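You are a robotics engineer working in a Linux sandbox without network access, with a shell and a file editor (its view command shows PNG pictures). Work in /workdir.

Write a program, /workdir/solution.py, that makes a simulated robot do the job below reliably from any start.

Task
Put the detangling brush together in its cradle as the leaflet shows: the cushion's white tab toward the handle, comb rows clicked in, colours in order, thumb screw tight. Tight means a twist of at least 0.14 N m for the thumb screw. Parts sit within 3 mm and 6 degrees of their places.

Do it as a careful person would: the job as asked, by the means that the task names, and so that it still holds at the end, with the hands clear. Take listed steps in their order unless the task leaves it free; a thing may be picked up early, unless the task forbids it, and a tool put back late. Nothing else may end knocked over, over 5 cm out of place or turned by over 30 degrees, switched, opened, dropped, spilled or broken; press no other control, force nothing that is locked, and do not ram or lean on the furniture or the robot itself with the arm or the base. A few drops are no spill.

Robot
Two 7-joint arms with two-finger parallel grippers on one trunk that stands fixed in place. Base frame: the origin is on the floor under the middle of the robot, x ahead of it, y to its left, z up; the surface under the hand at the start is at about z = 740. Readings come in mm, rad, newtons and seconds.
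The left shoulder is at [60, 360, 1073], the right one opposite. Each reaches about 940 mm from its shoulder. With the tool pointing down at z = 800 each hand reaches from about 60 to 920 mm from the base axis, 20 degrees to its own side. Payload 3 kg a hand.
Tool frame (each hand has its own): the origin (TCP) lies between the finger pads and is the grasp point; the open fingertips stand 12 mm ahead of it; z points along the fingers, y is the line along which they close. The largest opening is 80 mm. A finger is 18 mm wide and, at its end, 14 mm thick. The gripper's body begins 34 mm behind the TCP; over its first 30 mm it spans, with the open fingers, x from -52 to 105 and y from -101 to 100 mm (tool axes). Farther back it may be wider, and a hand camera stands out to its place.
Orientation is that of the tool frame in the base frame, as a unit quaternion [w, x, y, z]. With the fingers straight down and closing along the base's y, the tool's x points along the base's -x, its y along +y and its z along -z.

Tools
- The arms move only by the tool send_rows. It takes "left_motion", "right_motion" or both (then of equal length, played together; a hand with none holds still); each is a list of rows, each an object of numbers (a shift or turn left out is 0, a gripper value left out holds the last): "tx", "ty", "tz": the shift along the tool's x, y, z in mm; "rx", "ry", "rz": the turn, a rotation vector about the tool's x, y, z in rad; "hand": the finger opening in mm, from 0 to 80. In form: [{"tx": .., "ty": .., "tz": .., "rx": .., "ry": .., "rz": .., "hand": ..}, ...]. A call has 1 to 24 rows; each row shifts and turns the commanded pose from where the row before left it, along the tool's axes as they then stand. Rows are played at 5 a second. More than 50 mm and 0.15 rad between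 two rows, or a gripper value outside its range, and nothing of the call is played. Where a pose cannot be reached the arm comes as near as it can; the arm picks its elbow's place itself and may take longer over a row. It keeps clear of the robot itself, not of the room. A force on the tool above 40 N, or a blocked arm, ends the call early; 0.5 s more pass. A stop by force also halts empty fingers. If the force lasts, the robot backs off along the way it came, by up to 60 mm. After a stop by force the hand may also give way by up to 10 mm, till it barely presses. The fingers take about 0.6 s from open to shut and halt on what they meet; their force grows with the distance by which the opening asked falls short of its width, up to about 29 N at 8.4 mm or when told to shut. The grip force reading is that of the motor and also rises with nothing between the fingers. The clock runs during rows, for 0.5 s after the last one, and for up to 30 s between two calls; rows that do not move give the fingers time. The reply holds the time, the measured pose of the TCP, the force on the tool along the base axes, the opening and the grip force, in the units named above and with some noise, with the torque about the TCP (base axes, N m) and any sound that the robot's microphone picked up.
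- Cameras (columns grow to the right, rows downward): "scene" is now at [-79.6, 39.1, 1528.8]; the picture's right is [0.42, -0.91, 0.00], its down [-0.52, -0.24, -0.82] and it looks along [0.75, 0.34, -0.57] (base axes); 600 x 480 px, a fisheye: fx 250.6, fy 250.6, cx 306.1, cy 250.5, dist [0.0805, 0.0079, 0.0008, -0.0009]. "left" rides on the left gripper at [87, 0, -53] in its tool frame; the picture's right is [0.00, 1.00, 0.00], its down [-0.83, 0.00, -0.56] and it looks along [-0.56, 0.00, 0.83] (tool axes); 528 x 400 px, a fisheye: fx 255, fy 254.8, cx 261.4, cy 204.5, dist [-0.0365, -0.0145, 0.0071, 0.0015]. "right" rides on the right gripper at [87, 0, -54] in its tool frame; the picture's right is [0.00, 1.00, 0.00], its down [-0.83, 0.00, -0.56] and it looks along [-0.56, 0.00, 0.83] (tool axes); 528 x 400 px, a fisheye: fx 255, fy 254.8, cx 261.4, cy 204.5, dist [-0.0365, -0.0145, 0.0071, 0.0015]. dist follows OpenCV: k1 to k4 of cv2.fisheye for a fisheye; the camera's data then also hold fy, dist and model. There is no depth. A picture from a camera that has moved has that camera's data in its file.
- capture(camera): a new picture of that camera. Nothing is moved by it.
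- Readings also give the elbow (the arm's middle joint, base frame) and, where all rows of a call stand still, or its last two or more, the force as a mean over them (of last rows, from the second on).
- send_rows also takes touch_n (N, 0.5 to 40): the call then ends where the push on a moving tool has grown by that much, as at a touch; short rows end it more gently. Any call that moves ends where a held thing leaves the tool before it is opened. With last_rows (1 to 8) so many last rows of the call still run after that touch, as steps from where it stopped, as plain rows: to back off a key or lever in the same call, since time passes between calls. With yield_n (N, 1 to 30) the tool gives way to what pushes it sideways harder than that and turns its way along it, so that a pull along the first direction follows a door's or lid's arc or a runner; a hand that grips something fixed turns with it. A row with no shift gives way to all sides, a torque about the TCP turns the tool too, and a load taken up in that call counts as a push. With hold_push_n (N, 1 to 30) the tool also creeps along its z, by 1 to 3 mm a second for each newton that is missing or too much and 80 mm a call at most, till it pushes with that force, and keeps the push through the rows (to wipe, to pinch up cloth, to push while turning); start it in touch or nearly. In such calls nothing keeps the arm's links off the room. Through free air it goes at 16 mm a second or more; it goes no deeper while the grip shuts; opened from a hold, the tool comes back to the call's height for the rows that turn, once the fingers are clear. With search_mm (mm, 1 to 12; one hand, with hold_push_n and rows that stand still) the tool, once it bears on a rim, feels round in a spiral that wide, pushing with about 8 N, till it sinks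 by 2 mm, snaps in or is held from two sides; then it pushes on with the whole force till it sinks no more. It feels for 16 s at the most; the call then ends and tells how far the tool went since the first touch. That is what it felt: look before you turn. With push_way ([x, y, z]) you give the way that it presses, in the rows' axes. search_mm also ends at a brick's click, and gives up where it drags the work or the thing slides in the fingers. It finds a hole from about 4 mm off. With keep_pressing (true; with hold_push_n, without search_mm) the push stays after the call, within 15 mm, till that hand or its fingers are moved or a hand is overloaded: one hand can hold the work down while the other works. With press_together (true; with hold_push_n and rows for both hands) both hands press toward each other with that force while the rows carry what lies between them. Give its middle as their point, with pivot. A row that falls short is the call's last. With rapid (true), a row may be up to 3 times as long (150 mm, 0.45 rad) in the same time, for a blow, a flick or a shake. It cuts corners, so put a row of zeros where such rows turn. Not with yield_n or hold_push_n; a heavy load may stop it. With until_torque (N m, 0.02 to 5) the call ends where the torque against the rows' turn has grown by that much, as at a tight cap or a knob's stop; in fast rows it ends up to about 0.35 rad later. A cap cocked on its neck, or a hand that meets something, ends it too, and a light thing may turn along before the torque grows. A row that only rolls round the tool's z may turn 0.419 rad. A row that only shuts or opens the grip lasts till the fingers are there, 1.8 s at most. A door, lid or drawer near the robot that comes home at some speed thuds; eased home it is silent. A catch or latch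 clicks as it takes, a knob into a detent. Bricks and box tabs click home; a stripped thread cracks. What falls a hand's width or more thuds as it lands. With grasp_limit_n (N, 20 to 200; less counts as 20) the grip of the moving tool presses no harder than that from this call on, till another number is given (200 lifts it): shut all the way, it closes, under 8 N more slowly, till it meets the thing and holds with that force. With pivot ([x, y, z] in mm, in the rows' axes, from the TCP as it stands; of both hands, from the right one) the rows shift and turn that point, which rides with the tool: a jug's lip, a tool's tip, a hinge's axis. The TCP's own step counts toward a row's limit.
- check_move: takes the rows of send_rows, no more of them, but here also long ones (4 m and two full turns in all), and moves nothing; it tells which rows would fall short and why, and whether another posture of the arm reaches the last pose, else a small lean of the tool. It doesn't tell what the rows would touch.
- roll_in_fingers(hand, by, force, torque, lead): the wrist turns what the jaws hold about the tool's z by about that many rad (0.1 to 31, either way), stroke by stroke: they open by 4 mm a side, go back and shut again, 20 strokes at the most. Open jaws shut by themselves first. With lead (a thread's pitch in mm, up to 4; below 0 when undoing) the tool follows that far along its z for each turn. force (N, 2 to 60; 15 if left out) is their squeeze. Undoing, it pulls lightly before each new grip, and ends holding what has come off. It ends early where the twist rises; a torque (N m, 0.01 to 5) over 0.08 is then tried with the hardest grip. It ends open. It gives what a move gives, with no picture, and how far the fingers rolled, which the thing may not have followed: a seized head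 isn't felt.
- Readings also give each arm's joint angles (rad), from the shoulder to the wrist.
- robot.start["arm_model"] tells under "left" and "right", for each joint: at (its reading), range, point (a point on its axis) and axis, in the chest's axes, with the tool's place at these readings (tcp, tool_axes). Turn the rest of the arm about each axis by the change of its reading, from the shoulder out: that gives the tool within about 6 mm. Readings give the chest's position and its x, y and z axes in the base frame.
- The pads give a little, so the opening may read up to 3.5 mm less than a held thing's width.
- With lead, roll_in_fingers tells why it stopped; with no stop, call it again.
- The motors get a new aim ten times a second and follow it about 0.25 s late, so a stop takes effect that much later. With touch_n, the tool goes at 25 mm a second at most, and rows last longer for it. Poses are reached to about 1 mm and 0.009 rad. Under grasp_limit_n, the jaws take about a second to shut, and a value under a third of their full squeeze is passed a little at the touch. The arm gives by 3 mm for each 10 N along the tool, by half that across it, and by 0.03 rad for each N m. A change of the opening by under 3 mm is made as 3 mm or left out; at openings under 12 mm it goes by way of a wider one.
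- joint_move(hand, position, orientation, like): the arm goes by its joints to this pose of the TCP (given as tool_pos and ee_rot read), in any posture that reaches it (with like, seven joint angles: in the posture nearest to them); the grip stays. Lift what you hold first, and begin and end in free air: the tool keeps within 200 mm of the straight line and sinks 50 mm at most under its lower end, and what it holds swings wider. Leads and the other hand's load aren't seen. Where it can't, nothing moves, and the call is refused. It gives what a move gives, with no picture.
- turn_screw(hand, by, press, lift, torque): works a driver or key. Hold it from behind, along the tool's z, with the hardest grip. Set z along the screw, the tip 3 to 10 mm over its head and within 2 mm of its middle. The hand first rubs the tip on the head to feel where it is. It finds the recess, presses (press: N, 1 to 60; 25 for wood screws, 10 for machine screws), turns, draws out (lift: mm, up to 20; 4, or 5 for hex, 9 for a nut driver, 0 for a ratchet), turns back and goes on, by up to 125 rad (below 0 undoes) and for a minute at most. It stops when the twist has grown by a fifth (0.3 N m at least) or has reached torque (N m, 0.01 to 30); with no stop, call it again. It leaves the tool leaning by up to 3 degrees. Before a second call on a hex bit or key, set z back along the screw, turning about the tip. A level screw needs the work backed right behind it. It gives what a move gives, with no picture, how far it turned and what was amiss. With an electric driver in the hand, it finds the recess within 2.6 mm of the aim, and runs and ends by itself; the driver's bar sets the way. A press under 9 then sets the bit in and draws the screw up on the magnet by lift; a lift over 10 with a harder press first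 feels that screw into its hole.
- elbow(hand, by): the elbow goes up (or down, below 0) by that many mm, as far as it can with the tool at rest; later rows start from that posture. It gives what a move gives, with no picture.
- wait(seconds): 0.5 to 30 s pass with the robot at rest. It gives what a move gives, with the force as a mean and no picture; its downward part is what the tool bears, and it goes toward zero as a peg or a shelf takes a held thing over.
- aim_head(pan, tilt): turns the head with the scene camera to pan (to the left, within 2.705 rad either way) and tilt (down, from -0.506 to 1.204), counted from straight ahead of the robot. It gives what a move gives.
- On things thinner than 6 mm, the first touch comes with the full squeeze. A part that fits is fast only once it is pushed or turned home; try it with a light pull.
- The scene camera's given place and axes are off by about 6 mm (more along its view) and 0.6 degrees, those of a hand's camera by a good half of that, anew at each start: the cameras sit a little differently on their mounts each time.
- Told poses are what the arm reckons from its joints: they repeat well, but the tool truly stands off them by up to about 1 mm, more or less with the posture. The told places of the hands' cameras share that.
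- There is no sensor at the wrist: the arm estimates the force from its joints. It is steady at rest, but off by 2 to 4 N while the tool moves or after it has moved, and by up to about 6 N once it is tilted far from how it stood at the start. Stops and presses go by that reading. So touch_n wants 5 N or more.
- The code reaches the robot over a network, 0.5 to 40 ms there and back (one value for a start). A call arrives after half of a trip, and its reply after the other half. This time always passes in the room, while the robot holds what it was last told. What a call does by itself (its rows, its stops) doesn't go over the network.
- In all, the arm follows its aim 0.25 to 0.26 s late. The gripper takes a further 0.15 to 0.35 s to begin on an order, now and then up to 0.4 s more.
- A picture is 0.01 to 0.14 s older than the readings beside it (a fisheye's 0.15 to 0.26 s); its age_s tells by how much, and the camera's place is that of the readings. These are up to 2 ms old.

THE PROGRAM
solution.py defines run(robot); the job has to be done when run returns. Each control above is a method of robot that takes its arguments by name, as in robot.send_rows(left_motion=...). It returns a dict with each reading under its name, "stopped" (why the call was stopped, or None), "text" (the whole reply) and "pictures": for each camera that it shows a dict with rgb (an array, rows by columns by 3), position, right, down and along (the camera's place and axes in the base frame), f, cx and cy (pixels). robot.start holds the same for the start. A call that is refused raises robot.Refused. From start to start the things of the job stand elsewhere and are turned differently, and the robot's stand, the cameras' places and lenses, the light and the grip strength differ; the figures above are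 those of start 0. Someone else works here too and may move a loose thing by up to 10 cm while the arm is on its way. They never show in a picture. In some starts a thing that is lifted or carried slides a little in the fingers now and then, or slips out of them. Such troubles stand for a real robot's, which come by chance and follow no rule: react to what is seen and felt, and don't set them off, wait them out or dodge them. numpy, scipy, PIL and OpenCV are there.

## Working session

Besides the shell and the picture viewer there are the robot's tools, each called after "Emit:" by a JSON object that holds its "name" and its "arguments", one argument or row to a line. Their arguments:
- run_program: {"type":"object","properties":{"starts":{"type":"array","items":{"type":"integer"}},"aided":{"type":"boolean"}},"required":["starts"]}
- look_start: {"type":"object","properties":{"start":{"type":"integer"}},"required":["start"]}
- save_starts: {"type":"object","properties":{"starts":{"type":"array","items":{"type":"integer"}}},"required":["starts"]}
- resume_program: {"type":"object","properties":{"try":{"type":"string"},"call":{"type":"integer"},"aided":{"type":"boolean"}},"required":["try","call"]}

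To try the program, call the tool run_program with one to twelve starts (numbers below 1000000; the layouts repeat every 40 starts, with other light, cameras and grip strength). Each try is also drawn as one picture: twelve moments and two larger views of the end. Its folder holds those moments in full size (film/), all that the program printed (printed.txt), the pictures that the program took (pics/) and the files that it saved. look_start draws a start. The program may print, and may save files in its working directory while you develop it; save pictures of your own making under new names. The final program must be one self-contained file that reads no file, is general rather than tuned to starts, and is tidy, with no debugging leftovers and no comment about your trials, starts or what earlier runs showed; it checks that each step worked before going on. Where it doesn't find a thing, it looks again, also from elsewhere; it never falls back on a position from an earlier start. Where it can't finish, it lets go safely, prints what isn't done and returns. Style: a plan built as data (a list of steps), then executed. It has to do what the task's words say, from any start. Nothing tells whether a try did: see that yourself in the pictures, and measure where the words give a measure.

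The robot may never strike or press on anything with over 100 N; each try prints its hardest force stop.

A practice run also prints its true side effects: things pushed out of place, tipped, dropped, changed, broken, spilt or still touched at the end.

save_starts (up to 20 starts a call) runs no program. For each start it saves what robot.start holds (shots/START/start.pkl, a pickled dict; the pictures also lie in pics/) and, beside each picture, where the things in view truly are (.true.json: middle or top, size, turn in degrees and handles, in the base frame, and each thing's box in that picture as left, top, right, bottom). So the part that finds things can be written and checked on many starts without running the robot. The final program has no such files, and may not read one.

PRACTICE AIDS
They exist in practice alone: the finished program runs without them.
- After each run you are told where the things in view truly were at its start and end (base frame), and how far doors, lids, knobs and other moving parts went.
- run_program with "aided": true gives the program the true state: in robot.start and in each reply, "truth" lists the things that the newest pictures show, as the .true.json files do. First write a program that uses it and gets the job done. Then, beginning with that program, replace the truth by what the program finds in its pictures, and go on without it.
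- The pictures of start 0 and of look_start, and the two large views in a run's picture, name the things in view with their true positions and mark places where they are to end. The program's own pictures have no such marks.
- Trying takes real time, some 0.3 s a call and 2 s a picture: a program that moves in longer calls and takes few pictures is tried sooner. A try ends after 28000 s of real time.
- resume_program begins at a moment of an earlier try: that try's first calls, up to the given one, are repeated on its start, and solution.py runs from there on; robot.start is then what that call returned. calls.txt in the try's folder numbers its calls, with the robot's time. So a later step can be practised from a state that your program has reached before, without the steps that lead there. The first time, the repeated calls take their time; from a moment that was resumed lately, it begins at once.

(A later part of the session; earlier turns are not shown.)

```bash
cd /workdir; wc -l dev/src/*; cat dev/build.sh; cat dev/src/a_head.py dev/src/b_shapes.py
```

```text
   81 dev/src/a_head.py
  176 dev/src/b_shapes.py
   78 dev/src/c_parts.py
  306 dev/src/d_vision.py
  119 dev/src/e_arm.py
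  209 dev/src/f_bench.py
  969 total
#!/bin/bash
# usage: build.sh [extra files appended]
cd /workdir; cat dev/src/*.py "$@" > solution.py
"""Assemble the detangling brush in its cradle with two arms and their hand cameras.

Lengths are in mm and angles in rad unless a name says degrees. A pose is a 4x4 matrix.
"""
from collections import namedtuple
from functools import cached_property, lru_cache
from itertools import product

import cv2
import numpy as np
from scipy import ndimage
from scipy.spatial.transform import Rotation

# ---------------------------------------------------------------- poses

LEVEL = np.eye(3)
AHEAD, LEFT, UP = LEVEL


def turn(axis, degrees):
    """Rotation matrix about a named axis."""
    return Rotation.from_euler(axis, degrees, degrees=True).as_matrix()


def pose(position=(0, 0, 0), rotation=None):
    matrix = np.eye(4)
    matrix[:3, 3] = position
    if rotation is not None:
        matrix[:3, :3] = rotation
    return matrix


def inverse(matrix):
    return pose(-matrix[:3, :3].T @ matrix[:3, 3], matrix[:3, :3].T)


def apply(matrix, points):
    return np.asarray(points, float) @ matrix[:3, :3].T + matrix[:3, 3]


def small_pose(step):
    """Pose from three shifts and a rotation vector."""
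    return pose(step[:3], Rotation.from_rotvec(step[3:6]).as_matrix())


def pose_step(matrix):
    return np.concatenate([matrix[:3, 3], Rotation.from_matrix(matrix[:3, :3]).as_rotvec()])


def shifted(matrix, shift):
    return pose(matrix[:3, 3] + shift, matrix[:3, :3])


def nudged(matrix, step, axes):
    """The pose shifted, and turned about its own origin, along these axes."""
    return pose(matrix[:3, 3] + axes @ step[:3], Rotation.from_rotvec(axes @ step[3:6]).as_matrix() @ matrix[:3, :3])


def gap(a, b):
    """Distance and angle in degrees between two poses."""
    angle = Rotation.from_matrix(a[:3, :3].T @ b[:3, :3]).magnitude()
    return float(np.linalg.norm(a[:3, 3] - b[:3, 3])), float(np.degrees(angle))


def lattice(xs, ys, z):
    """A level grid of points."""
    return np.stack(np.meshgrid(xs, ys, [z], indexing='ij'), -1)[:, :, 0].astype(float)


def unit(vectors):
    return vectors / np.maximum(np.linalg.norm(vectors, axis=-1, keepdims=True), 1e-9)


def heading(vector):
    """Direction of a vector in the table's plane, in degrees."""
    return float(np.degrees(np.arctan2(vector[1], vector[0])))


def wrap(degrees):
    return (degrees + 180.0) % 360.0 - 180.0


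# ---------------------------------------------------------------- shapes

class Block:
    """A prism along z whose section is a rounded rectangle; `cut` makes it a hollow."""

    def __init__(self, centre, size, heights, radius=0.0, tone=None, cut=False, taper=1.0):
        self.centre = np.array(centre, float)
        self.half = np.array(size, float) / 2
        self.low, self.high = heights
        self.radius, self.tone, self.cut, self.taper = radius, tone, cut, taper

    def scale(self, z):
        return 1 + (self.taper - 1) * np.clip((z - self.low) / (self.high - self.low), 0, 1)

    def distance(self, points):
        """Signed distance of points from the block, below zero inside."""
        scale = self.scale(points[..., 2]) if self.taper != 1 else 1.0
        radius = self.radius * scale
        x = np.abs(points[..., 0] - self.centre[0]) - self.half[0] * scale + radius
        y = np.abs(points[..., 1] - self.centre[1]) - self.half[1] * scale + radius
        side = np.hypot(np.maximum(x, 0), np.maximum(y, 0)) + np.minimum(np.maximum(x, y), 0) - radius
        ends = np.maximum(self.low - points[..., 2], points[..., 2] - self.high)
        return np.hypot(np.maximum(side, 0), np.maximum(ends, 0)) + np.minimum(np.maximum(side, ends), 0)

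    def outline(self, spacing):
        """Points round the section, from its middle, and their outward normals."""
        core = self.half - self.radius
        points, normals = [], []
        for quarter, (sx, sy) in enumerate([(1, 1), (-1, 1), (-1, -1), (1, -1)]):
            corner = core * (sx, sy)
            count = max(3, round(self.radius * 1.57 / spacing)) if self.radius else 0
            for angle in (quarter + (np.arange(count) + 0.5) / max(count, 1)) * np.pi / 2:
                normals.append((np.cos(angle), np.sin(angle)))
                points.append(corner + self.radius * np.array(normals[-1]))
            following = core * (-sy, sx)
            count = round(np.linalg.norm(following - corner) / spacing)
            angle = (quarter + 1) * np.pi / 2
            for share in (np.arange(count) + 0.5) / max(count, 1):
                normals.append((np.cos(angle), np.sin(angle)))
                points.append(corner + share * (following - corner) + self.radius * np.array(normals[-1]))
        return np.array(points), np.array(normals)

    def place(self, section, z):
        """3D points from section points and heights."""
        z = np.broadcast_to(z, len(section)).astype(float)
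        return np.column_stack([self.centre + section * self.scale(z)[:, None], z])

    def levels(self, spacing):
        count = max(2, round((self.high - self.low) / spacing))
        return self.low + (np.arange(count) + 0.5) / count * (self.high - self.low)

    def creases(self, spacing):
        """Points on the block's sharp edges with the normals of the two faces that meet there."""
        section, normals = self.outline(spacing)
        normals = np.column_stack([normals, np.zeros(len(normals))])
        found = [(self.place(section, z), normals, np.tile(UP * way, (len(section), 1)))
                 for z, way in ((self.low, -1), (self.high, 1))]
        if not self.radius:
            z = self.levels(spacing)
            for sx in (-1, 1):
                for sy in (-1, 1):
                    found.append((self.place(np.tile(self.half * (sx, sy), (len(z), 1)), z),
                                  np.tile([sx, 0.0, 0.0], (len(z), 1)), np.tile([0.0, sy, 0.0], (len(z), 1))))
        return [np.concatenate(column) for column in zip(*found)]

    def flanks(self, eye, spacing):
        """Points where the line of sight from `eye` grazes the rounded sides, with their normals."""
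        sight = eye[:2] - self.centre
        reach = np.linalg.norm(sight)
        if reach < 2 * self.half.max():
            return np.zeros((0, 3)), np.zeros((0, 3))
        z = self.levels(spacing)
        points, normals = [], []
        for way in (-1, 1):
            across = way * np.array([-sight[1], sight[0]]) / reach
            corner = np.sign(across) * (self.half - self.radius)
            toward = sight - corner
            angle = np.arctan2(toward[1], toward[0]) + way * np.arccos(self.radius / np.linalg.norm(toward))
            normal = np.array([np.cos(angle), np.sin(angle)])
            points.append(self.place(np.tile(corner + self.radius * normal, (len(z), 1)), z))
            normals.append(np.tile([*normal, 0.0], (len(z), 1)))
        return np.concatenate(points), np.concatenate(normals)


class Shape:
    """Blocks added and cut in order, with the sharp edges that a camera can see on them."""

    def __init__(self, blocks, spacing=2.0):
        self.blocks, self.spacing, self.tone = blocks, spacing, blocks[0].tone
        self.solids = [block for block in blocks if not block.cut]
        self.corners = [np.vstack([block.place(section, z) for z in (block.low, block.high)])
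                        for block in self.solids for section in [self.hull(block)]]
        self.box = np.array([np.vstack(self.corners).min(0), np.vstack(self.corners).max(0)])
        columns = []
        for index, block in enumerate(blocks):
            points, first, second = block.creases(spacing)
            quadrants = np.stack([self.distance(points + 0.2 * (a * first + b * second)) < 0
                                  for a, b in ((-1, -1), (1, -1), (-1, 1), (1, 1))], 1)
            convex = quadrants.sum(1) == 1
            signs = np.array([(1, 1), (-1, 1), (1, -1), (-1, -1)])[quadrants.argmax(1)]
            columns.append((points[convex], (first * signs[:, :1])[convex],
                            (second * signs[:, 1:])[convex], np.full(convex.sum(), index)))
        self.points, self.first, self.second, self.owner = [np.concatenate(c) for c in zip(*columns)]

    @staticmethod
    def hull(block):
        if block.radius:
            angles = np.radians(np.arange(11.25, 360, 22.5))
            ring = np.column_stack([np.cos(angles), np.sin(angles)])
            return np.sign(ring) * (block.half - block.radius) + block.radius * ring
        return block.half * [(1, 1), (-1, 1), (-1, -1), (1, -1)]

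    def distance(self, points):
        result = np.full(points.shape[:-1], 1e3)
        for block in self.blocks:
            own = block.distance(points)
            result = np.maximum(result, -own) if block.cut else np.minimum(result, own)
        return result

    @cached_property
    def skin(self):
        """Points all over the surface, about half the spacing apart, and the tone of each."""
        grain = self.spacing / 2
        axes = [np.linspace(low + 0.05, high - 0.05, int((high - low) / grain) + 2) for low, high in self.box.T]
        points = np.stack(np.meshgrid(*axes), -1).reshape(-1, 3)
        points = points[np.abs(self.distance(points) + grain / 2) < grain / 2]
        slope = np.column_stack([self.distance(points + step) - self.distance(points - step) for step in 0.02 * np.eye(3)])
        points = points - unit(slope) * (self.distance(points)[:, None] + 0.05)
        nearest = np.argmin([block.distance(points) for block in self.solids], axis=0)
        return points, np.array([block.tone for block in self.solids])[nearest]

    @cached_property
    def body(self):
        """The points of the surface that have the main tone."""
        points, tones = self.skin
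        return points[tones == self.tone]

    def blocks_rays(self, starts, ways, near=0.6, far=140.0):
        """Which rays run into the shape between `near` and `far`."""
        with np.errstate(divide='ignore', invalid='ignore'):
            cuts = (self.box[:, None, :] - starts) / ways
        travel = np.maximum(np.nanmax(cuts.min(0), 1), near)
        leave = np.minimum(np.nanmin(cuts.max(0), 1), far)
        hit = np.zeros(len(starts), bool)
        active = np.flatnonzero(travel < leave)
        while len(active):
            free = self.distance(starts[active] + travel[active, None] * ways[active])
            hit[active[free < -0.02]] = True
            travel[active] += np.maximum(free, 0.7)
            active = active[~hit[active] & (travel[active] < leave[active])]
        return hit

    def visible_edges(self, eye):
        """Edge points seen from `eye`: points, tangents, outward ways, block numbers, and which are outline."""
        sight = unit(eye - self.points)
        facing = np.stack([(normals * sight).sum(1) for normals in (self.first, self.second)], 1)
        keep = facing.max(1) > 0.05
        columns = [(self.points[keep], np.cross(self.first, self.second)[keep],
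                    (self.first + self.second)[keep], self.owner[keep], facing.min(1)[keep] < 0)]
        for index, block in enumerate(self.blocks):
            if block.radius and not block.cut:
                points, normals = block.flanks(eye, self.spacing)
                columns.append((points, np.tile(UP, (len(points), 1)), normals,
                                np.full(len(points), index), np.ones(len(points), bool)))
        points, tangents, outward, owner, rim = [np.concatenate(c) for c in zip(*columns)]
        sight = unit(eye - points)
        across = unit(np.cross(sight, tangents))
        across *= np.where((across * outward).sum(1) < 0, -1, 1)[:, None]
        seen = ~self.blocks_rays(points + 0.15 * unit(outward), sight)
        seen &= np.abs((sight * tangents).sum(1)) < 0.95
        points, tangents, across, owner, rim, sight = (
            column[seen] for column in (points, tangents, across, owner, rim, sight))
        rim[rim] = ~self.blocks_rays(points[rim] + 0.8 * across[rim], -sight[rim], near=-20.0)
        return points, tangents, across, owner, rim
```

```bash
cd /workdir; cat dev/src/c_parts.py dev/src/e_arm.py
```

```text
# ---------------------------------------------------------------- the kit
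# The brush's frame has its origin on the table under the middle of the pocket, and x toward the handle.

TABLE_HEIGHT = 740.0        # roughly; it is measured at the start
ROW_COLOURS = ['red', 'orange', 'yellow', 'green', 'blue']      # from the tip toward the handle
RIM_HEIGHT, POCKET_FLOOR, CUSHION_HEIGHT, FRAME_HEIGHT = 22.0, 17.0, 12.0, 8.0
SLOT_PITCH, SCREW_HOLE, HOLDER_HEIGHT = 16.0, 64.0, 17.5
THREAD_LENGTH, THREAD_PITCH = 6.0, 1.0

BACK = Shape([
    Block((0, 0), (103.4, 55.4), (9, RIM_HEIGHT), 10, 'purple'),
    Block((68, 0), (36, 23.6), (9, RIM_HEIGHT), 0, 'purple'),
    Block((117.3, 0), (94.6, 23.2), (9, RIM_HEIGHT), 10, 'purple'),
    Block((0, 0), (88, 46), (POCKET_FLOOR, RIM_HEIGHT), 0, 'purple', cut=True),
    Block((44, 0), (10, 17.2), (POCKET_FLOOR + 2, RIM_HEIGHT), 0, 'purple', cut=True),
    Block((SCREW_HOLE, 0), (5.1, 5.1), (10, RIM_HEIGHT), 2.55, 'purple', cut=True),
], 2.5)
CRADLE = Shape([Block((27, 0), (196, 87.6), (0, 7.8), 0, 'brown'), Block((-56, 0), (7, 31), (1, 17), 0, 'brown')]
               + [Block((x, side * y), size, (1, top), 0, 'brown') for side in (-1, 1)
                  for x, y, size, top in ((-28, 33, (17, 8), 17), (28, 33, (17, 8), 17), (56, 22, (7, 11), 17),
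                                          (105, 17, (19, 8), 17), (80, 34, (7, 7), 10))], 3.0)
RACK = Shape([Block((0, 0), (183.6, 51.8), (0, 3.8), 0, 'brown')]
             + [Block((36 * slot + side * 6.2, 0), (4, 29.6), (1, 11), 0, 'brown')
                for slot in range(-2, 3) for side in (-1, 1)], 3.0)
HOLDER = Shape([Block((0, 0), (26, 26), (0, HOLDER_HEIGHT), 13, 'brown'),
                Block((0, 0), (6, 6), (1, HOLDER_HEIGHT), 3, 'brown', cut=True)], 1.5)
CUSHION = Shape([Block((0, 0), (86.8, 44.8), (0, 4.8), 0, 'black'),
                 Block((0, 0), (82, 41), (1, CUSHION_HEIGHT), 0, 'black'),
                 Block((45, 0), (6, 14.4), (2.5, 4.7), 0, 'white'),
                 Block((39, 0), (4.2, 14.4), (10, CUSHION_HEIGHT + 0.3), 0, 'white')]
                + [Block((SLOT_PITCH * slot, 0), (7.8, 32.8), (3, CUSHION_HEIGHT), 0, 'black', cut=True)
                   for slot in range(-2, 3)])
FRAME = Shape([Block((0, 0), (104, 56), (0, FRAME_HEIGHT), 10.5, 'white'),
               Block((62, 0), (30, 22), (0, FRAME_HEIGHT), 0, 'white'),
               Block((0, 0), (83.4, 42), (0, FRAME_HEIGHT), 0, 'white', cut=True),
               Block((SCREW_HOLE, 0), (6.4, 6.4), (0, FRAME_HEIGHT), 3.2, 'white', cut=True)])
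# A comb row stands on its foot at z = 0; the screw's origin is under its knob, the shank points down.
ROWS = {colour: Shape([Block((0, 0), (6.4, 31.6), (0, 10), 0, colour),
                       Block((0, 0), (8.2, 36.5), (9, 16.5), 0, colour)]
                      + [Block((0, 6.6 * (tooth - 2.5)), (3.9, 3.9), (15.5, 32.5), 1.95, colour, taper=0.65)
                         for tooth in range(6)], 1.6) for colour in ROW_COLOURS}
SCREW = Shape([Block((0, 0), (21.2, 21.2), (0, 12), 10.6, 'pink'),
               Block((0, 0), (4.6, 4.6), (-15.5, 1), 2.3, 'steel')], 1.3)


# A hold: the point between the pads and the line along which they close (part's frame), the part's
# width there, how far the fingertips reach below the point, and a cost for being a worse hold.
Hold = namedtuple('Hold', 'point axis width depth cost')
ROW_HOLDS = ([Hold((0, 0, 12.75 + aside), LEFT, 36.5, depth, 0.8 * abs(aside) + cost)
              for aside in (0, 4, -4, 7.5, -7.5) for depth, cost in ((2.8, 0), (0.9, 7), (-0.6, 14))]
             + [Hold((0, aside, 16.25), UP, 32.5, 2.8, 8 + 0.5 * abs(aside)) for aside in (0, 6, -6, 11, -11)])
CUSHION_HOLDS = [Hold((aside, 0, 8.5), LEFT, 41, 1.5, 0.3 * abs(aside)) for aside in (0, 15, -15, 28, -28)]
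FRAME_HOLDS = ([Hold((aside, 0, 4), LEFT, 56, 2, 0.2 * abs(aside - 5)) for aside in (5, 28, -15, -30)]
               + [Hold((66, 0, 4), LEFT, 22, 2, 12), Hold((-46.85, 0, 4), AHEAD, 10.3, 2, 16)]
               + [Hold((aside, side * 24.5, 4), LEFT, 7, 2, 16) for aside in (0, 20, -20) for side in (-1, 1)])
SCREW_HOLDS = ([Hold((0, 0, 6 + aside), turn('z', yaw) @ LEFT, 21.2, depth, abs(aside) + cost)
                for yaw in (0, 45, 90, 135) for aside in (0, 5, -5) for depth, cost in ((7, 0), (4, 3), (2.5, 9))]
               + [Hold((0, 0, -1.75), UP, 27.5, 5, 15)])

# A kind of part: its shape; the ways it can lie, the usual one first; its holds; the way of lying and the
# hold from which it is fitted; the thing it goes into and its pose there; how deep it enters; the push.
Kind = namedtuple('Kind', 'shape rests holds ready fitting seat home entry push',
                  defaults=((LEVEL,), (), 0, None, None, None, 0.0, 0.0))
ON_SIDE = turn('y', 90)
KIT = {
    'brush back': Kind(BACK), 'rack': Kind(RACK), 'holder': Kind(HOLDER),
    'cushion': Kind(CUSHION, (LEVEL,), CUSHION_HOLDS, 0, CUSHION_HOLDS[0],
                    'brush back', pose([0, 0, POCKET_FLOOR]), 5.0, 10.0),
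    **{colour + ' row': Kind(ROWS[colour], (ON_SIDE, LEVEL, turn('x', 90)), ROW_HOLDS, 1,
                             Hold((0, 0, 12.75), LEFT, 36.5, 1.5, 0),
                             'cushion', pose([SLOT_PITCH * (slot - 2), 0, 3]), 9.0, 24.0)
       for slot, colour in enumerate(ROW_COLOURS)},
    'frame': Kind(FRAME, (LEVEL,), FRAME_HOLDS, 0, FRAME_HOLDS[0],
                  'cushion', pose([0, 0, RIM_HEIGHT - POCKET_FLOOR]), 7.0, 10.0),
    'thumb screw': Kind(SCREW, (ON_SIDE, turn('y', 180), turn('y', 40)), SCREW_HOLDS, None, None,
                        'frame', pose([SCREW_HOLE, 0, FRAME_HEIGHT + THREAD_LENGTH]), 9.5, 6.0),
}

# ---------------------------------------------------------------- arms

DOWN = np.diag([-1.0, 1.0, -1.0])       # fingers straight down, camera toward the robot
ROW_SHIFT, ROW_TURN, ROWS_PER_CALL = 45.0, 0.14, 24
ROW_KEYS = 'tx', 'ty', 'tz', 'rx', 'ry', 'rz'
REST = [{'tx': 0.0}]


def upright(position, yaw, tilt=0.0):
    """Tool pose with the fingers down; `tilt` leans it about its y so that the camera rises."""
    return pose(position, turn('z', yaw) @ DOWN @ turn('y', tilt))


def yaw_and_lean(rotation):
    """A tool orientation as a yaw in degrees followed by a lean (rotation vector, base axes)."""
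    axis = np.cross(-UP, rotation[:, 2])
    lean = unit(axis) * np.arctan2(np.linalg.norm(axis), -rotation[2, 2])
    return heading(Rotation.from_rotvec(-lean).apply(-rotation[:, 0])), lean


class Stopped(Exception):
    """A step did not work out; the text says what was seen or felt."""


class Arm:
    """One arm with its gripper and camera."""

    def __init__(self, robot, name, readings):
        self.robot, self.name, self.readings = robot, name, readings
        self.side = 1 if name == 'left' else -1
        self.shoulder = np.array(robot.start['chest position']) + robot.start['arm_model'][name]['point'][0]
        self.mount = np.zeros(6)
        self.aim, self.doubt = self.tool, 1.0

    @property
    def tool(self):
        w, x, y, z = self.readings[self.name + '_ee_rot']
        return pose(self.readings[self.name + '_tool_pos'], Rotation.from_quat([x, y, z, w]).as_matrix())

    @property
    def opening(self):
        return self.readings[self.name + '_opening']

    @property
    def force(self):
        return np.array(self.readings[self.name + '_contact_force'])

    def call(self, control, **arguments):
        """A control after which the commanded pose is taken from the readings."""
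        reply = getattr(self.robot, control)(**arguments)
        self.readings.update(reply)
        self.aim, self.doubt = self.tool, 1.0
        return reply

    def send(self, rows, **options):
        """Play rows in as many calls as they need; the last reply is returned.

        The joints move in steps, so the tool stands a little off its commanded pose. That pose is
        therefore followed through the rows and drawn only gradually toward the readings.
        """
        for start in range(0, len(rows), ROWS_PER_CALL):
            batch, aim, doubt = rows[start:start + ROWS_PER_CALL], self.aim, self.doubt
            for row in batch:
                aim = aim @ small_pose([row.get(key, 0.0) for key in ROW_KEYS])
            doubt += (gap(aim, self.aim)[0] / 300) ** 2
            reply = self.call('send_rows', **{self.name + '_motion': batch}, **options)
            if reply['stopped']:
                break
            if 'hold_push_n' not in options and max(gap(aim, self.tool)) < 2.5:
                change = inverse(aim) @ self.tool
                gain = doubt / (doubt + 1)
                self.aim, self.doubt = aim @ small_pose(gain * pose_step(change)), gain
        return reply

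    def twist(self, tool):
        """The wrist's turn from the arm's plane in degrees, on the side on which the joint allows it."""
        offset = yaw_and_lean(tool[:3, :3])[0] - heading(tool[:3, 3] - self.shoulder)
        return wrap(offset + 45 * self.side) - 45 * self.side

    def spare(self, tool):
        """How far this pose is from the end of the arm's reach (mm) and of the wrist's turn (degrees)."""
        flange = tool[:3, 3] - 207 * tool[:3, 2] - self.shoulder
        along = flange @ tool[:3, 2]
        stretch = np.hypot(along, np.sqrt(max(flange @ flange - along ** 2, 0)) - 88)
        return 719 - stretch, 164 - abs(self.twist(tool) + 45 * self.side)

    def rows(self, start, goal, step=ROW_SHIFT):
        """Rows along a straight line, with the wrist turning the way its joint allows."""
        leans = [yaw_and_lean(end[:3, :3])[1] for end in (start, goal)]
        yaws = [self.twist(end) + heading(end[:3, 3] - self.shoulder) for end in (start, goal)]
        swing = np.hypot(np.radians(yaws[1] - yaws[0]), np.linalg.norm(leans[1] - leans[0]))
        count = int(max(1, np.ceil(gap(start, goal)[0] / step), np.ceil(1.1 * swing / ROW_TURN)))
        rows, last = [], start
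        for share in np.arange(1, count + 1) / count:
            lean = Rotation.from_rotvec(leans[0] + share * (leans[1] - leans[0])).as_matrix()
            here = pose(start[:3, 3] + share * (goal[:3, 3] - start[:3, 3]),
                        lean @ turn('z', yaws[0] + share * (yaws[1] - yaws[0])) @ DOWN)
            rows.append(dict(zip(ROW_KEYS, map(float, pose_step(inverse(last) @ here)))))
            last = here
        return rows

    def move(self, *goals, opening=None, step=ROW_SHIFT, rest=0, **options):
        """Go through tool poses on straight lines."""
        rows, start = [], self.aim
        for goal in goals:
            rows += self.rows(start, goal, step)
            start = goal
        if opening is not None:
            rows[0]['hand'] = float(opening)
        return self.send(rows + REST * rest, **options)

    def grip(self, opening, **options):
        return self.send([{'hand': float(opening)}] + REST * 2, **options)

    def look(self):
        picture = self.robot.capture(camera=self.name)['pictures'][self.name]
        return View(picture, self.tool, self.opening, self.mount)
```

```bash
cd /workdir; cat dev/src/d_vision.py
```

```text
# ---------------------------------------------------------------- pictures

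WOOD = np.array([188.0, 156.0, 112.0])      # every picture is balanced so that the table has this colour

BAND = 10.0                                 # width of the border round a thing that should not have its tone

# tone: middle and half width of the hue, then the ranges of saturation and value
TONES = {
    'red': (3, 11, (0.42, 1.5), (0.12, 2.0)),
    'orange': (23, 8, (0.64, 1.5), (0.42, 2.0)),
    'yellow': (49, 9, (0.48, 1.5), (0.20, 2.0)),
    'green': (112, 40, (0.22, 1.5), (0.10, 2.0)),
    'blue': (213, 32, (0.22, 1.5), (0.12, 2.0)),
    'pink': (-20, 16, (0.24, 0.75), (0.15, 2.0)),
    'purple': (277, 30, (0.14, 1.5), (0.08, 2.0)),
    'brown': (21, 8, (0.30, 0.80), (0.05, 0.62)),
    'black': (0, 400, (-1.0, 0.32), (-1.0, 0.40)),
    'white': (0, 400, (-1.0, 0.23), (0.45, 2.0)),
    'steel': (0, 400, (-1.0, 0.30), (0.10, 2.0)),
    'wood': (34, 9, (0.20, 0.68), (0.25, 2.0)),
}


def ramp(values, width):
    return np.clip(values / width + 0.5, 0, 1)


def sample(image, pixels):
    """Values of an image at fractional pixels."""
    if not pixels.size:
        return np.zeros(pixels.shape[:-1] + image.shape[2:])
    flat = pixels.reshape(1, -1, 2).astype(np.float32)
    parts = [cv2.remap(image, flat[:, start:start + 30000], None, cv2.INTER_LINEAR, borderMode=cv2.BORDER_REPLICATE)[0]
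             for start in range(0, flat.shape[1], 30000)]
    return np.concatenate(parts).reshape(pixels.shape[:-1] + image.shape[2:])


def finger_blocks(opening, margin=0.0):
    """The two fingers in the tool frame; they widen toward the gripper's body."""
    return [Block((0, side * (opening / 2 + inset + thick / 2)), (wide + 2 * margin, thick + 2 * margin),
                  (low, high + margin))
            for side in (-1, 1)
            for wide, inset, thick, low, high in ((18, 0, 14, -8, 12), (20, 0, 20, -18, -8), (21, 2, 26, -40, -18))]


class View:
    """One picture of a hand camera. `mount` is that camera's correction, shared by all its views."""

    def __init__(self, picture, tool, opening, mount):
        self.lens = picture
        self.tool, self.opening, self.mount = tool, opening, mount
        axes = np.column_stack([picture['right'], picture['down'], picture['along']])
        self.told = pose(picture['position'], Rotation.from_matrix(axes).as_matrix())
        self.clear = self.clear_pixels()
        self.rgb = self.balanced(np.asarray(picture['rgb'], np.float32))
        self.hsv = cv2.cvtColor(cv2.GaussianBlur(self.rgb, (0, 0), 0.6) / 255, cv2.COLOR_RGB2HSV)
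        self.smooth = cv2.GaussianBlur(np.sqrt(self.rgb + 6) * 16, (0, 0), 0.6)
        self.maps = {}

    def camera(self, mount=None):
        return self.told @ small_pose(self.mount if mount is None else mount)

    def project(self, points, mount=None):
        local = apply(inverse(self.camera(mount)), points)
        spread = np.maximum(np.hypot(local[..., 0], local[..., 1]), 1e-9)
        angle = np.minimum(np.arctan2(spread, local[..., 2]), 1.5)
        bent = angle * np.polyval([*self.lens['dist'][::-1], 1.0], angle ** 2) / spread
        return np.stack([self.lens['cx'] + self.lens['f'] * bent * local[..., 0],
                         self.lens['cy'] + self.lens['fy'] * bent * local[..., 1]], -1)

    def ground(self, pixels, height):
        """Where the rays through these pixels meet a level plane."""
        flat = (np.asarray(pixels, float) - (self.lens['cx'], self.lens['cy'])) / (self.lens['f'], self.lens['fy'])
        bent = np.maximum(np.linalg.norm(flat, axis=-1, keepdims=True), 1e-9)
        angle = bent
        for _ in range(5):
            angle = bent / np.polyval([*self.lens['dist'][::-1], 1.0], angle ** 2)
        camera = self.camera()
        rays = np.concatenate([flat / bent * np.sin(angle), np.cos(angle)], -1) @ camera[:3, :3].T
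        return camera[:3, 3] + rays * (height - camera[2, 3]) / np.minimum(rays[..., 2:], -1e-3)

    def paint(self, image, corners, value=1):
        """Fill the outlines of convex bodies, each given by its corners in the base frame."""
        for points in corners:
            pixels = np.clip(self.project(points), -2000, 2000)
            cv2.fillConvexPoly(image, cv2.convexHull(np.round(pixels * 16).astype(np.int32)), value, shift=4)
        return image

    def clear_pixels(self):
        """1 where the picture shows the room and not the lens's rim, the gripper or its fingers."""
        rows, columns = self.lens['rgb'].shape[:2]
        v, u = np.mgrid[:rows, :columns]
        u, v = (u - self.lens['cx']) / self.lens['f'], (v - self.lens['cy']) / self.lens['f']
        clear = ((np.hypot(u, v) < 0.99) & (v < 0.66 - 0.28 * u ** 2)).astype(np.uint8)
        fingers = [np.vstack([block.place(Shape.hull(block), z) for z in (block.low, block.high)])
                   for block in finger_blocks(self.opening, 0.6)]
        return self.paint(clear, [apply(self.tool, corners) for corners in fingers], 0)

    def balanced(self, rgb):
        hsv = cv2.cvtColor(rgb / 255, cv2.COLOR_RGB2HSV)
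        wood = (self.clear > 0) & (np.abs(hsv[..., 0] - 36) < 11) & (np.abs(hsv[..., 1] - 0.42) < 0.2) & (hsv[..., 2] > 0.25)
        return rgb * (WOOD / np.median(rgb[wood], axis=0)).astype(np.float32) if wood.sum() > 2000 else rgb

    def likeness(self, tone):
        """From 0 to 1, how much each pixel has this tone."""
        if tone not in self.maps:
            hue, width, (pale, vivid), (dark, bright) = TONES[tone]
            h, s, v = cv2.split(self.hsv)
            if pale > 0.4:      # glare pales a vivid colour, but brightens it as well
                s = s * np.clip(1.45 * v, 1.0, 1.2)
            self.maps[tone] = (ramp(width - np.abs(wrap(h - hue)), 6) * ramp(s - pale, 0.12) * ramp(vivid - s, 0.12)
                               * ramp(v - dark, 0.12) * ramp(bright - v, 0.12)).astype(np.float32)
        return self.maps[tone]

    def shows(self, pixels):
        inside = ((pixels > 1) & (pixels < np.array(self.clear.shape[::-1]) - 2)).all(-1)
        return inside & (sample(self.clear, pixels) > 0)


class Thing:
    """A shape at a pose. `slack` is how far a fit may move it: three shifts and three turns along `axes`."""

    def __init__(self, shape, where, slack=None, axes=LEVEL):
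        self.shape, self.pose, self.axes = shape, where, axes
        self.slack = None if slack is None else np.array(slack, float)
        self.support = 0.0

    @property
    def middle(self):
        return apply(self.pose, self.shape.box.mean(0))

    def corners(self):
        return [apply(self.pose, points) for points in self.shape.corners]

    def skin(self, every=1):
        return apply(self.pose, self.shape.skin[0][::every])

    def distance(self, points):
        return self.shape.distance(apply(inverse(self.pose), points))

    def hides(self, points, eye):
        local = inverse(self.pose)
        starts = apply(local, points)
        return self.shape.blocks_rays(starts, unit(apply(local, eye) - starts), near=1.0)

    def overlap(self, view):
        """From 0 to 1, how well the outline covers a patch of the thing's tone; None if it is out of view."""
        pixels = view.project(apply(self.pose, self.shape.body))
        if view.shows(pixels).mean() < 0.6:
            return None
        scale = view.lens['f'] / np.linalg.norm(view.camera()[:3, 3] - self.middle)
        inside, band = stamp(pixels[:, ::-1], view.clear.shape, self.shape.spacing / 2 * scale, BAND * scale)
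        band *= 1 - cv2.dilate(inside, np.ones((3, 3), np.uint8), iterations=round(1.5 * scale))
        like = view.likeness(self.shape.tone) * view.clear
        return float((like * inside).sum() / ((inside * view.clear).sum() + 1.5 * (like * band).sum()))

    def marks(self, view):
        """From 0 to 1, how well the view shows the thing's pieces of another tone where they should be."""
        points, tones = self.shape.skin
        marked = tones != self.shape.tone
        if not marked.any():
            return 0.0
        points = apply(self.pose, points[marked])
        pixels = view.project(points[~self.hides(points, view.camera()[:3, 3])])
        return float((sample(view.likeness(tones[marked][0]), pixels) * view.shows(pixels)).sum() / (len(pixels) + 20))


def stamp(spots, size, spacing, width):
    """Masks of the area that these spots dot and of a band round it."""
    spots = np.round(spots).astype(int)
    spots = spots[((spots >= 0) & (spots < size)).all(1)]
    inside = np.zeros(size, np.uint8)
    inside[spots[:, 0], spots[:, 1]] = 1
    close, wide = (np.ones((2 * round(reach) + 1,) * 2, np.uint8) for reach in (spacing / 2 + 0.2, width))
    inside = cv2.morphologyEx(inside, cv2.MORPH_CLOSE, close)
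    return inside.astype(np.float32), (cv2.dilate(inside, wide) - inside).astype(np.float32)


def resting(shape, rotation, place):
    """The pose of a shape that is turned so and lies with its middle over a place on a surface."""
    lowest = (np.vstack(shape.corners) @ rotation[2]).min()
    return pose([*(place[:2] - (rotation @ shape.box.mean(0))[:2]), place[2] - lowest], rotation)


def sightings(view, shape, rest, centre, spans, grain, turns):
    """Slide and turn a shape's outline over the surface at `centre`: (overlap, pose), the best first."""
    points = apply(resting(shape, rest, np.zeros(3)), shape.body)
    level = points[:, 2].mean()
    cells = lattice(*[np.arange(-span, span, grain) for span in spans], level)
    pixels = view.project(centre + cells)
    like = sample(view.likeness(shape.tone), pixels) * view.shows(pixels)
    if like.sum() * grain ** 2 < 80:
        return []
    sight = view.camera()[:3, 3] - centre
    parallax = (level - points[:, 2:]) * sight[:2] / sight[2]
    size = int((np.linalg.norm(points[:, :2], axis=1).max() + np.abs(parallax).max() + BAND) / grain) + 1
    found = []
    for yaw in range(0, 360, turns):
        spots = (points[:, :2] @ turn('z', yaw)[:2, :2].T + parallax) / grain + size
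        inside, band = stamp(spots, (2 * size + 1,) * 2, shape.spacing / 2 / grain, BAND / grain)
        covered, spilt = (cv2.filter2D(like, -1, mask, borderType=cv2.BORDER_CONSTANT) for mask in (inside, band))
        overlap = covered / (inside.sum() + spilt)
        for _ in range(3):
            best = np.unravel_index(overlap.argmax(), overlap.shape)
            found.append((float(overlap[best]), resting(shape, turn('z', yaw) @ rest, centre + cells[best] * (1, 1, 0))))
            cv2.circle(overlap, tuple(map(int, best[::-1])), size, 0, -1)
    return ranked(found)


def ranked(entries):
    return sorted(entries, key=lambda entry: -entry[0])


def distinct(entries, differ, count):
    """The best few entries that differ from all better ones."""
    taken = []
    for entry in ranked(entries):
        if len(taken) < count and all(differ(entry, other) for other in taken):
            taken.append(entry)
    return taken


def match_edges(view, thing, others, reach):
    """Look across each visible edge of a thing for the step in the picture.

    Returns the edge points (own frame), their normals and found places in the picture, and a weight each.
    """
    eye = view.camera()[:3, 3]
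    points, tangents, across, owner, rim = thing.shape.visible_edges(apply(inverse(thing.pose), eye))
    world = apply(thing.pose, points)
    pixels = view.project(world)
    along = unit(view.project(apply(thing.pose, points + 0.2 * tangents)) - pixels)
    normals = along[:, ::-1] * (1, -1)
    outward = view.project(apply(thing.pose, points + 0.2 * across)) - pixels
    normals *= np.where((normals * outward).sum(1) < 0, -1, 1)[:, None]
    keep = view.shows(pixels + 2 * normals) & view.shows(pixels - 2 * normals)
    for other in others:
        keep[keep] = ~other.hides(world[keep], eye)
    points, pixels, along, normals, owner, rim = (c[keep] for c in (points, pixels, along, normals, owner, rim))
    if not len(points):
        return points, normals, pixels, np.zeros(0)

    offsets = np.arange(-reach - 2.5, reach + 2.6, 0.5)
    grid = (pixels[:, None, None] + offsets[None, :, None, None] * normals[:, None, None]
            + np.array([-1.0, 0, 1])[None, None, :, None] * along[:, None, None])
    profile = sample(view.smooth, grid).mean(2)
    step = np.linalg.norm(profile[:, 2:] - profile[:, :-2], axis=2)
    tones = np.array([block.tone for block in thing.shape.blocks])[owner]
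    like = np.zeros(profile.shape[:2])
    for tone in set(tones):
        like[tones == tone] = sample(view.likeness(tone), grid[tones == tone]).mean(2)
    before, middle, after = step[:, 2:-4], step[:, 3:-3], step[:, 4:-2]
    inner, outer = like[:, :-8], like[:, 8:]
    fits = np.where(rim[:, None], np.clip(inner - outer, 0, 1) + 0.05 * inner, 0.5 * np.maximum(inner, outer) + 0.05)
    places = offsets[4:-4]
    score = ((middle >= before) & (middle > after)) * middle / (middle + 12) * fits
    best = (score * np.exp(-0.5 * (places / reach) ** 2)).argmax(1)
    pick = np.arange(len(best)), best
    bend = np.minimum(before[pick] - 2 * middle[pick] + after[pick], -1e-6)
    found = places[best] + 0.25 * np.clip((before[pick] - after[pick]) / bend, -1, 1)
    return points, normals, pixels + found[:, None] * normals, score[pick]


def fit(things, views, others=(), reaches=(6, 3, 2, 1.5), mount_slack=None):
    """Move things till their edges lie on those in the views; with `mount_slack`, the camera's mount too.

    Each thing's `support` then tells the share of its visible edges that the pictures bear out.
    """
    starts = [thing.pose for thing in things]
    mount = views[0].mount
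    slack = np.concatenate([thing.slack for thing in things] + ([mount_slack] if mount_slack else []))
    state = np.zeros(len(slack))
    if mount_slack:
        state[-6:] = mount
    probes = np.diag([0.01] * 3 + [1e-4] * 3)
    for reach in reaches:
        matches = [(index, view, match_edges(view, thing, [o for o in (*things, *others) if o is not thing], reach))
                   for index, thing in enumerate(things) for view in views]
        matches = [match for match in matches if len(match[2][0])]
        for _ in range(3):
            matrix, vector = np.diag(slack ** -2.0), -state / slack ** 2
            borne = np.zeros((len(things), 2))
            for index, view, (points, normals, found, weight) in matches:
                own = slice(6 * index, 6 * index + 6)

                def misses(step=0.0, shift=0.0):
                    placed = apply(nudged(starts[index], state[own] + step, things[index].axes), points)
                    return ((view.project(placed, view.mount + shift) - found) * normals).sum(1)

                miss = misses()
                slopes = np.zeros((len(miss), len(slack)))
                slopes[:, own] = np.column_stack([(misses(step=p) - miss) / p.sum() for p in probes])
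                if mount_slack:
                    slopes[:, -6:] = np.column_stack([(misses(shift=p) - miss) / p.sum() for p in probes])
                trust = weight / (1 + (miss / (0.4 * reach)) ** 2) ** 2
                matrix += slopes.T @ (slopes * trust[:, None])
                vector -= slopes.T @ (miss * trust)
                borne[index] += ((weight > 0.08) & (np.abs(miss) < 1.0)).sum(), len(miss)
            state += np.linalg.solve(matrix, vector)
            if mount_slack:
                mount[:] = state[-6:]
        for index, thing in enumerate(things):
            thing.pose = nudged(starts[index], state[6 * index:6 * index + 6], thing.axes)
            thing.support = borne[index, 0] / max(borne[index, 1], 20)
```

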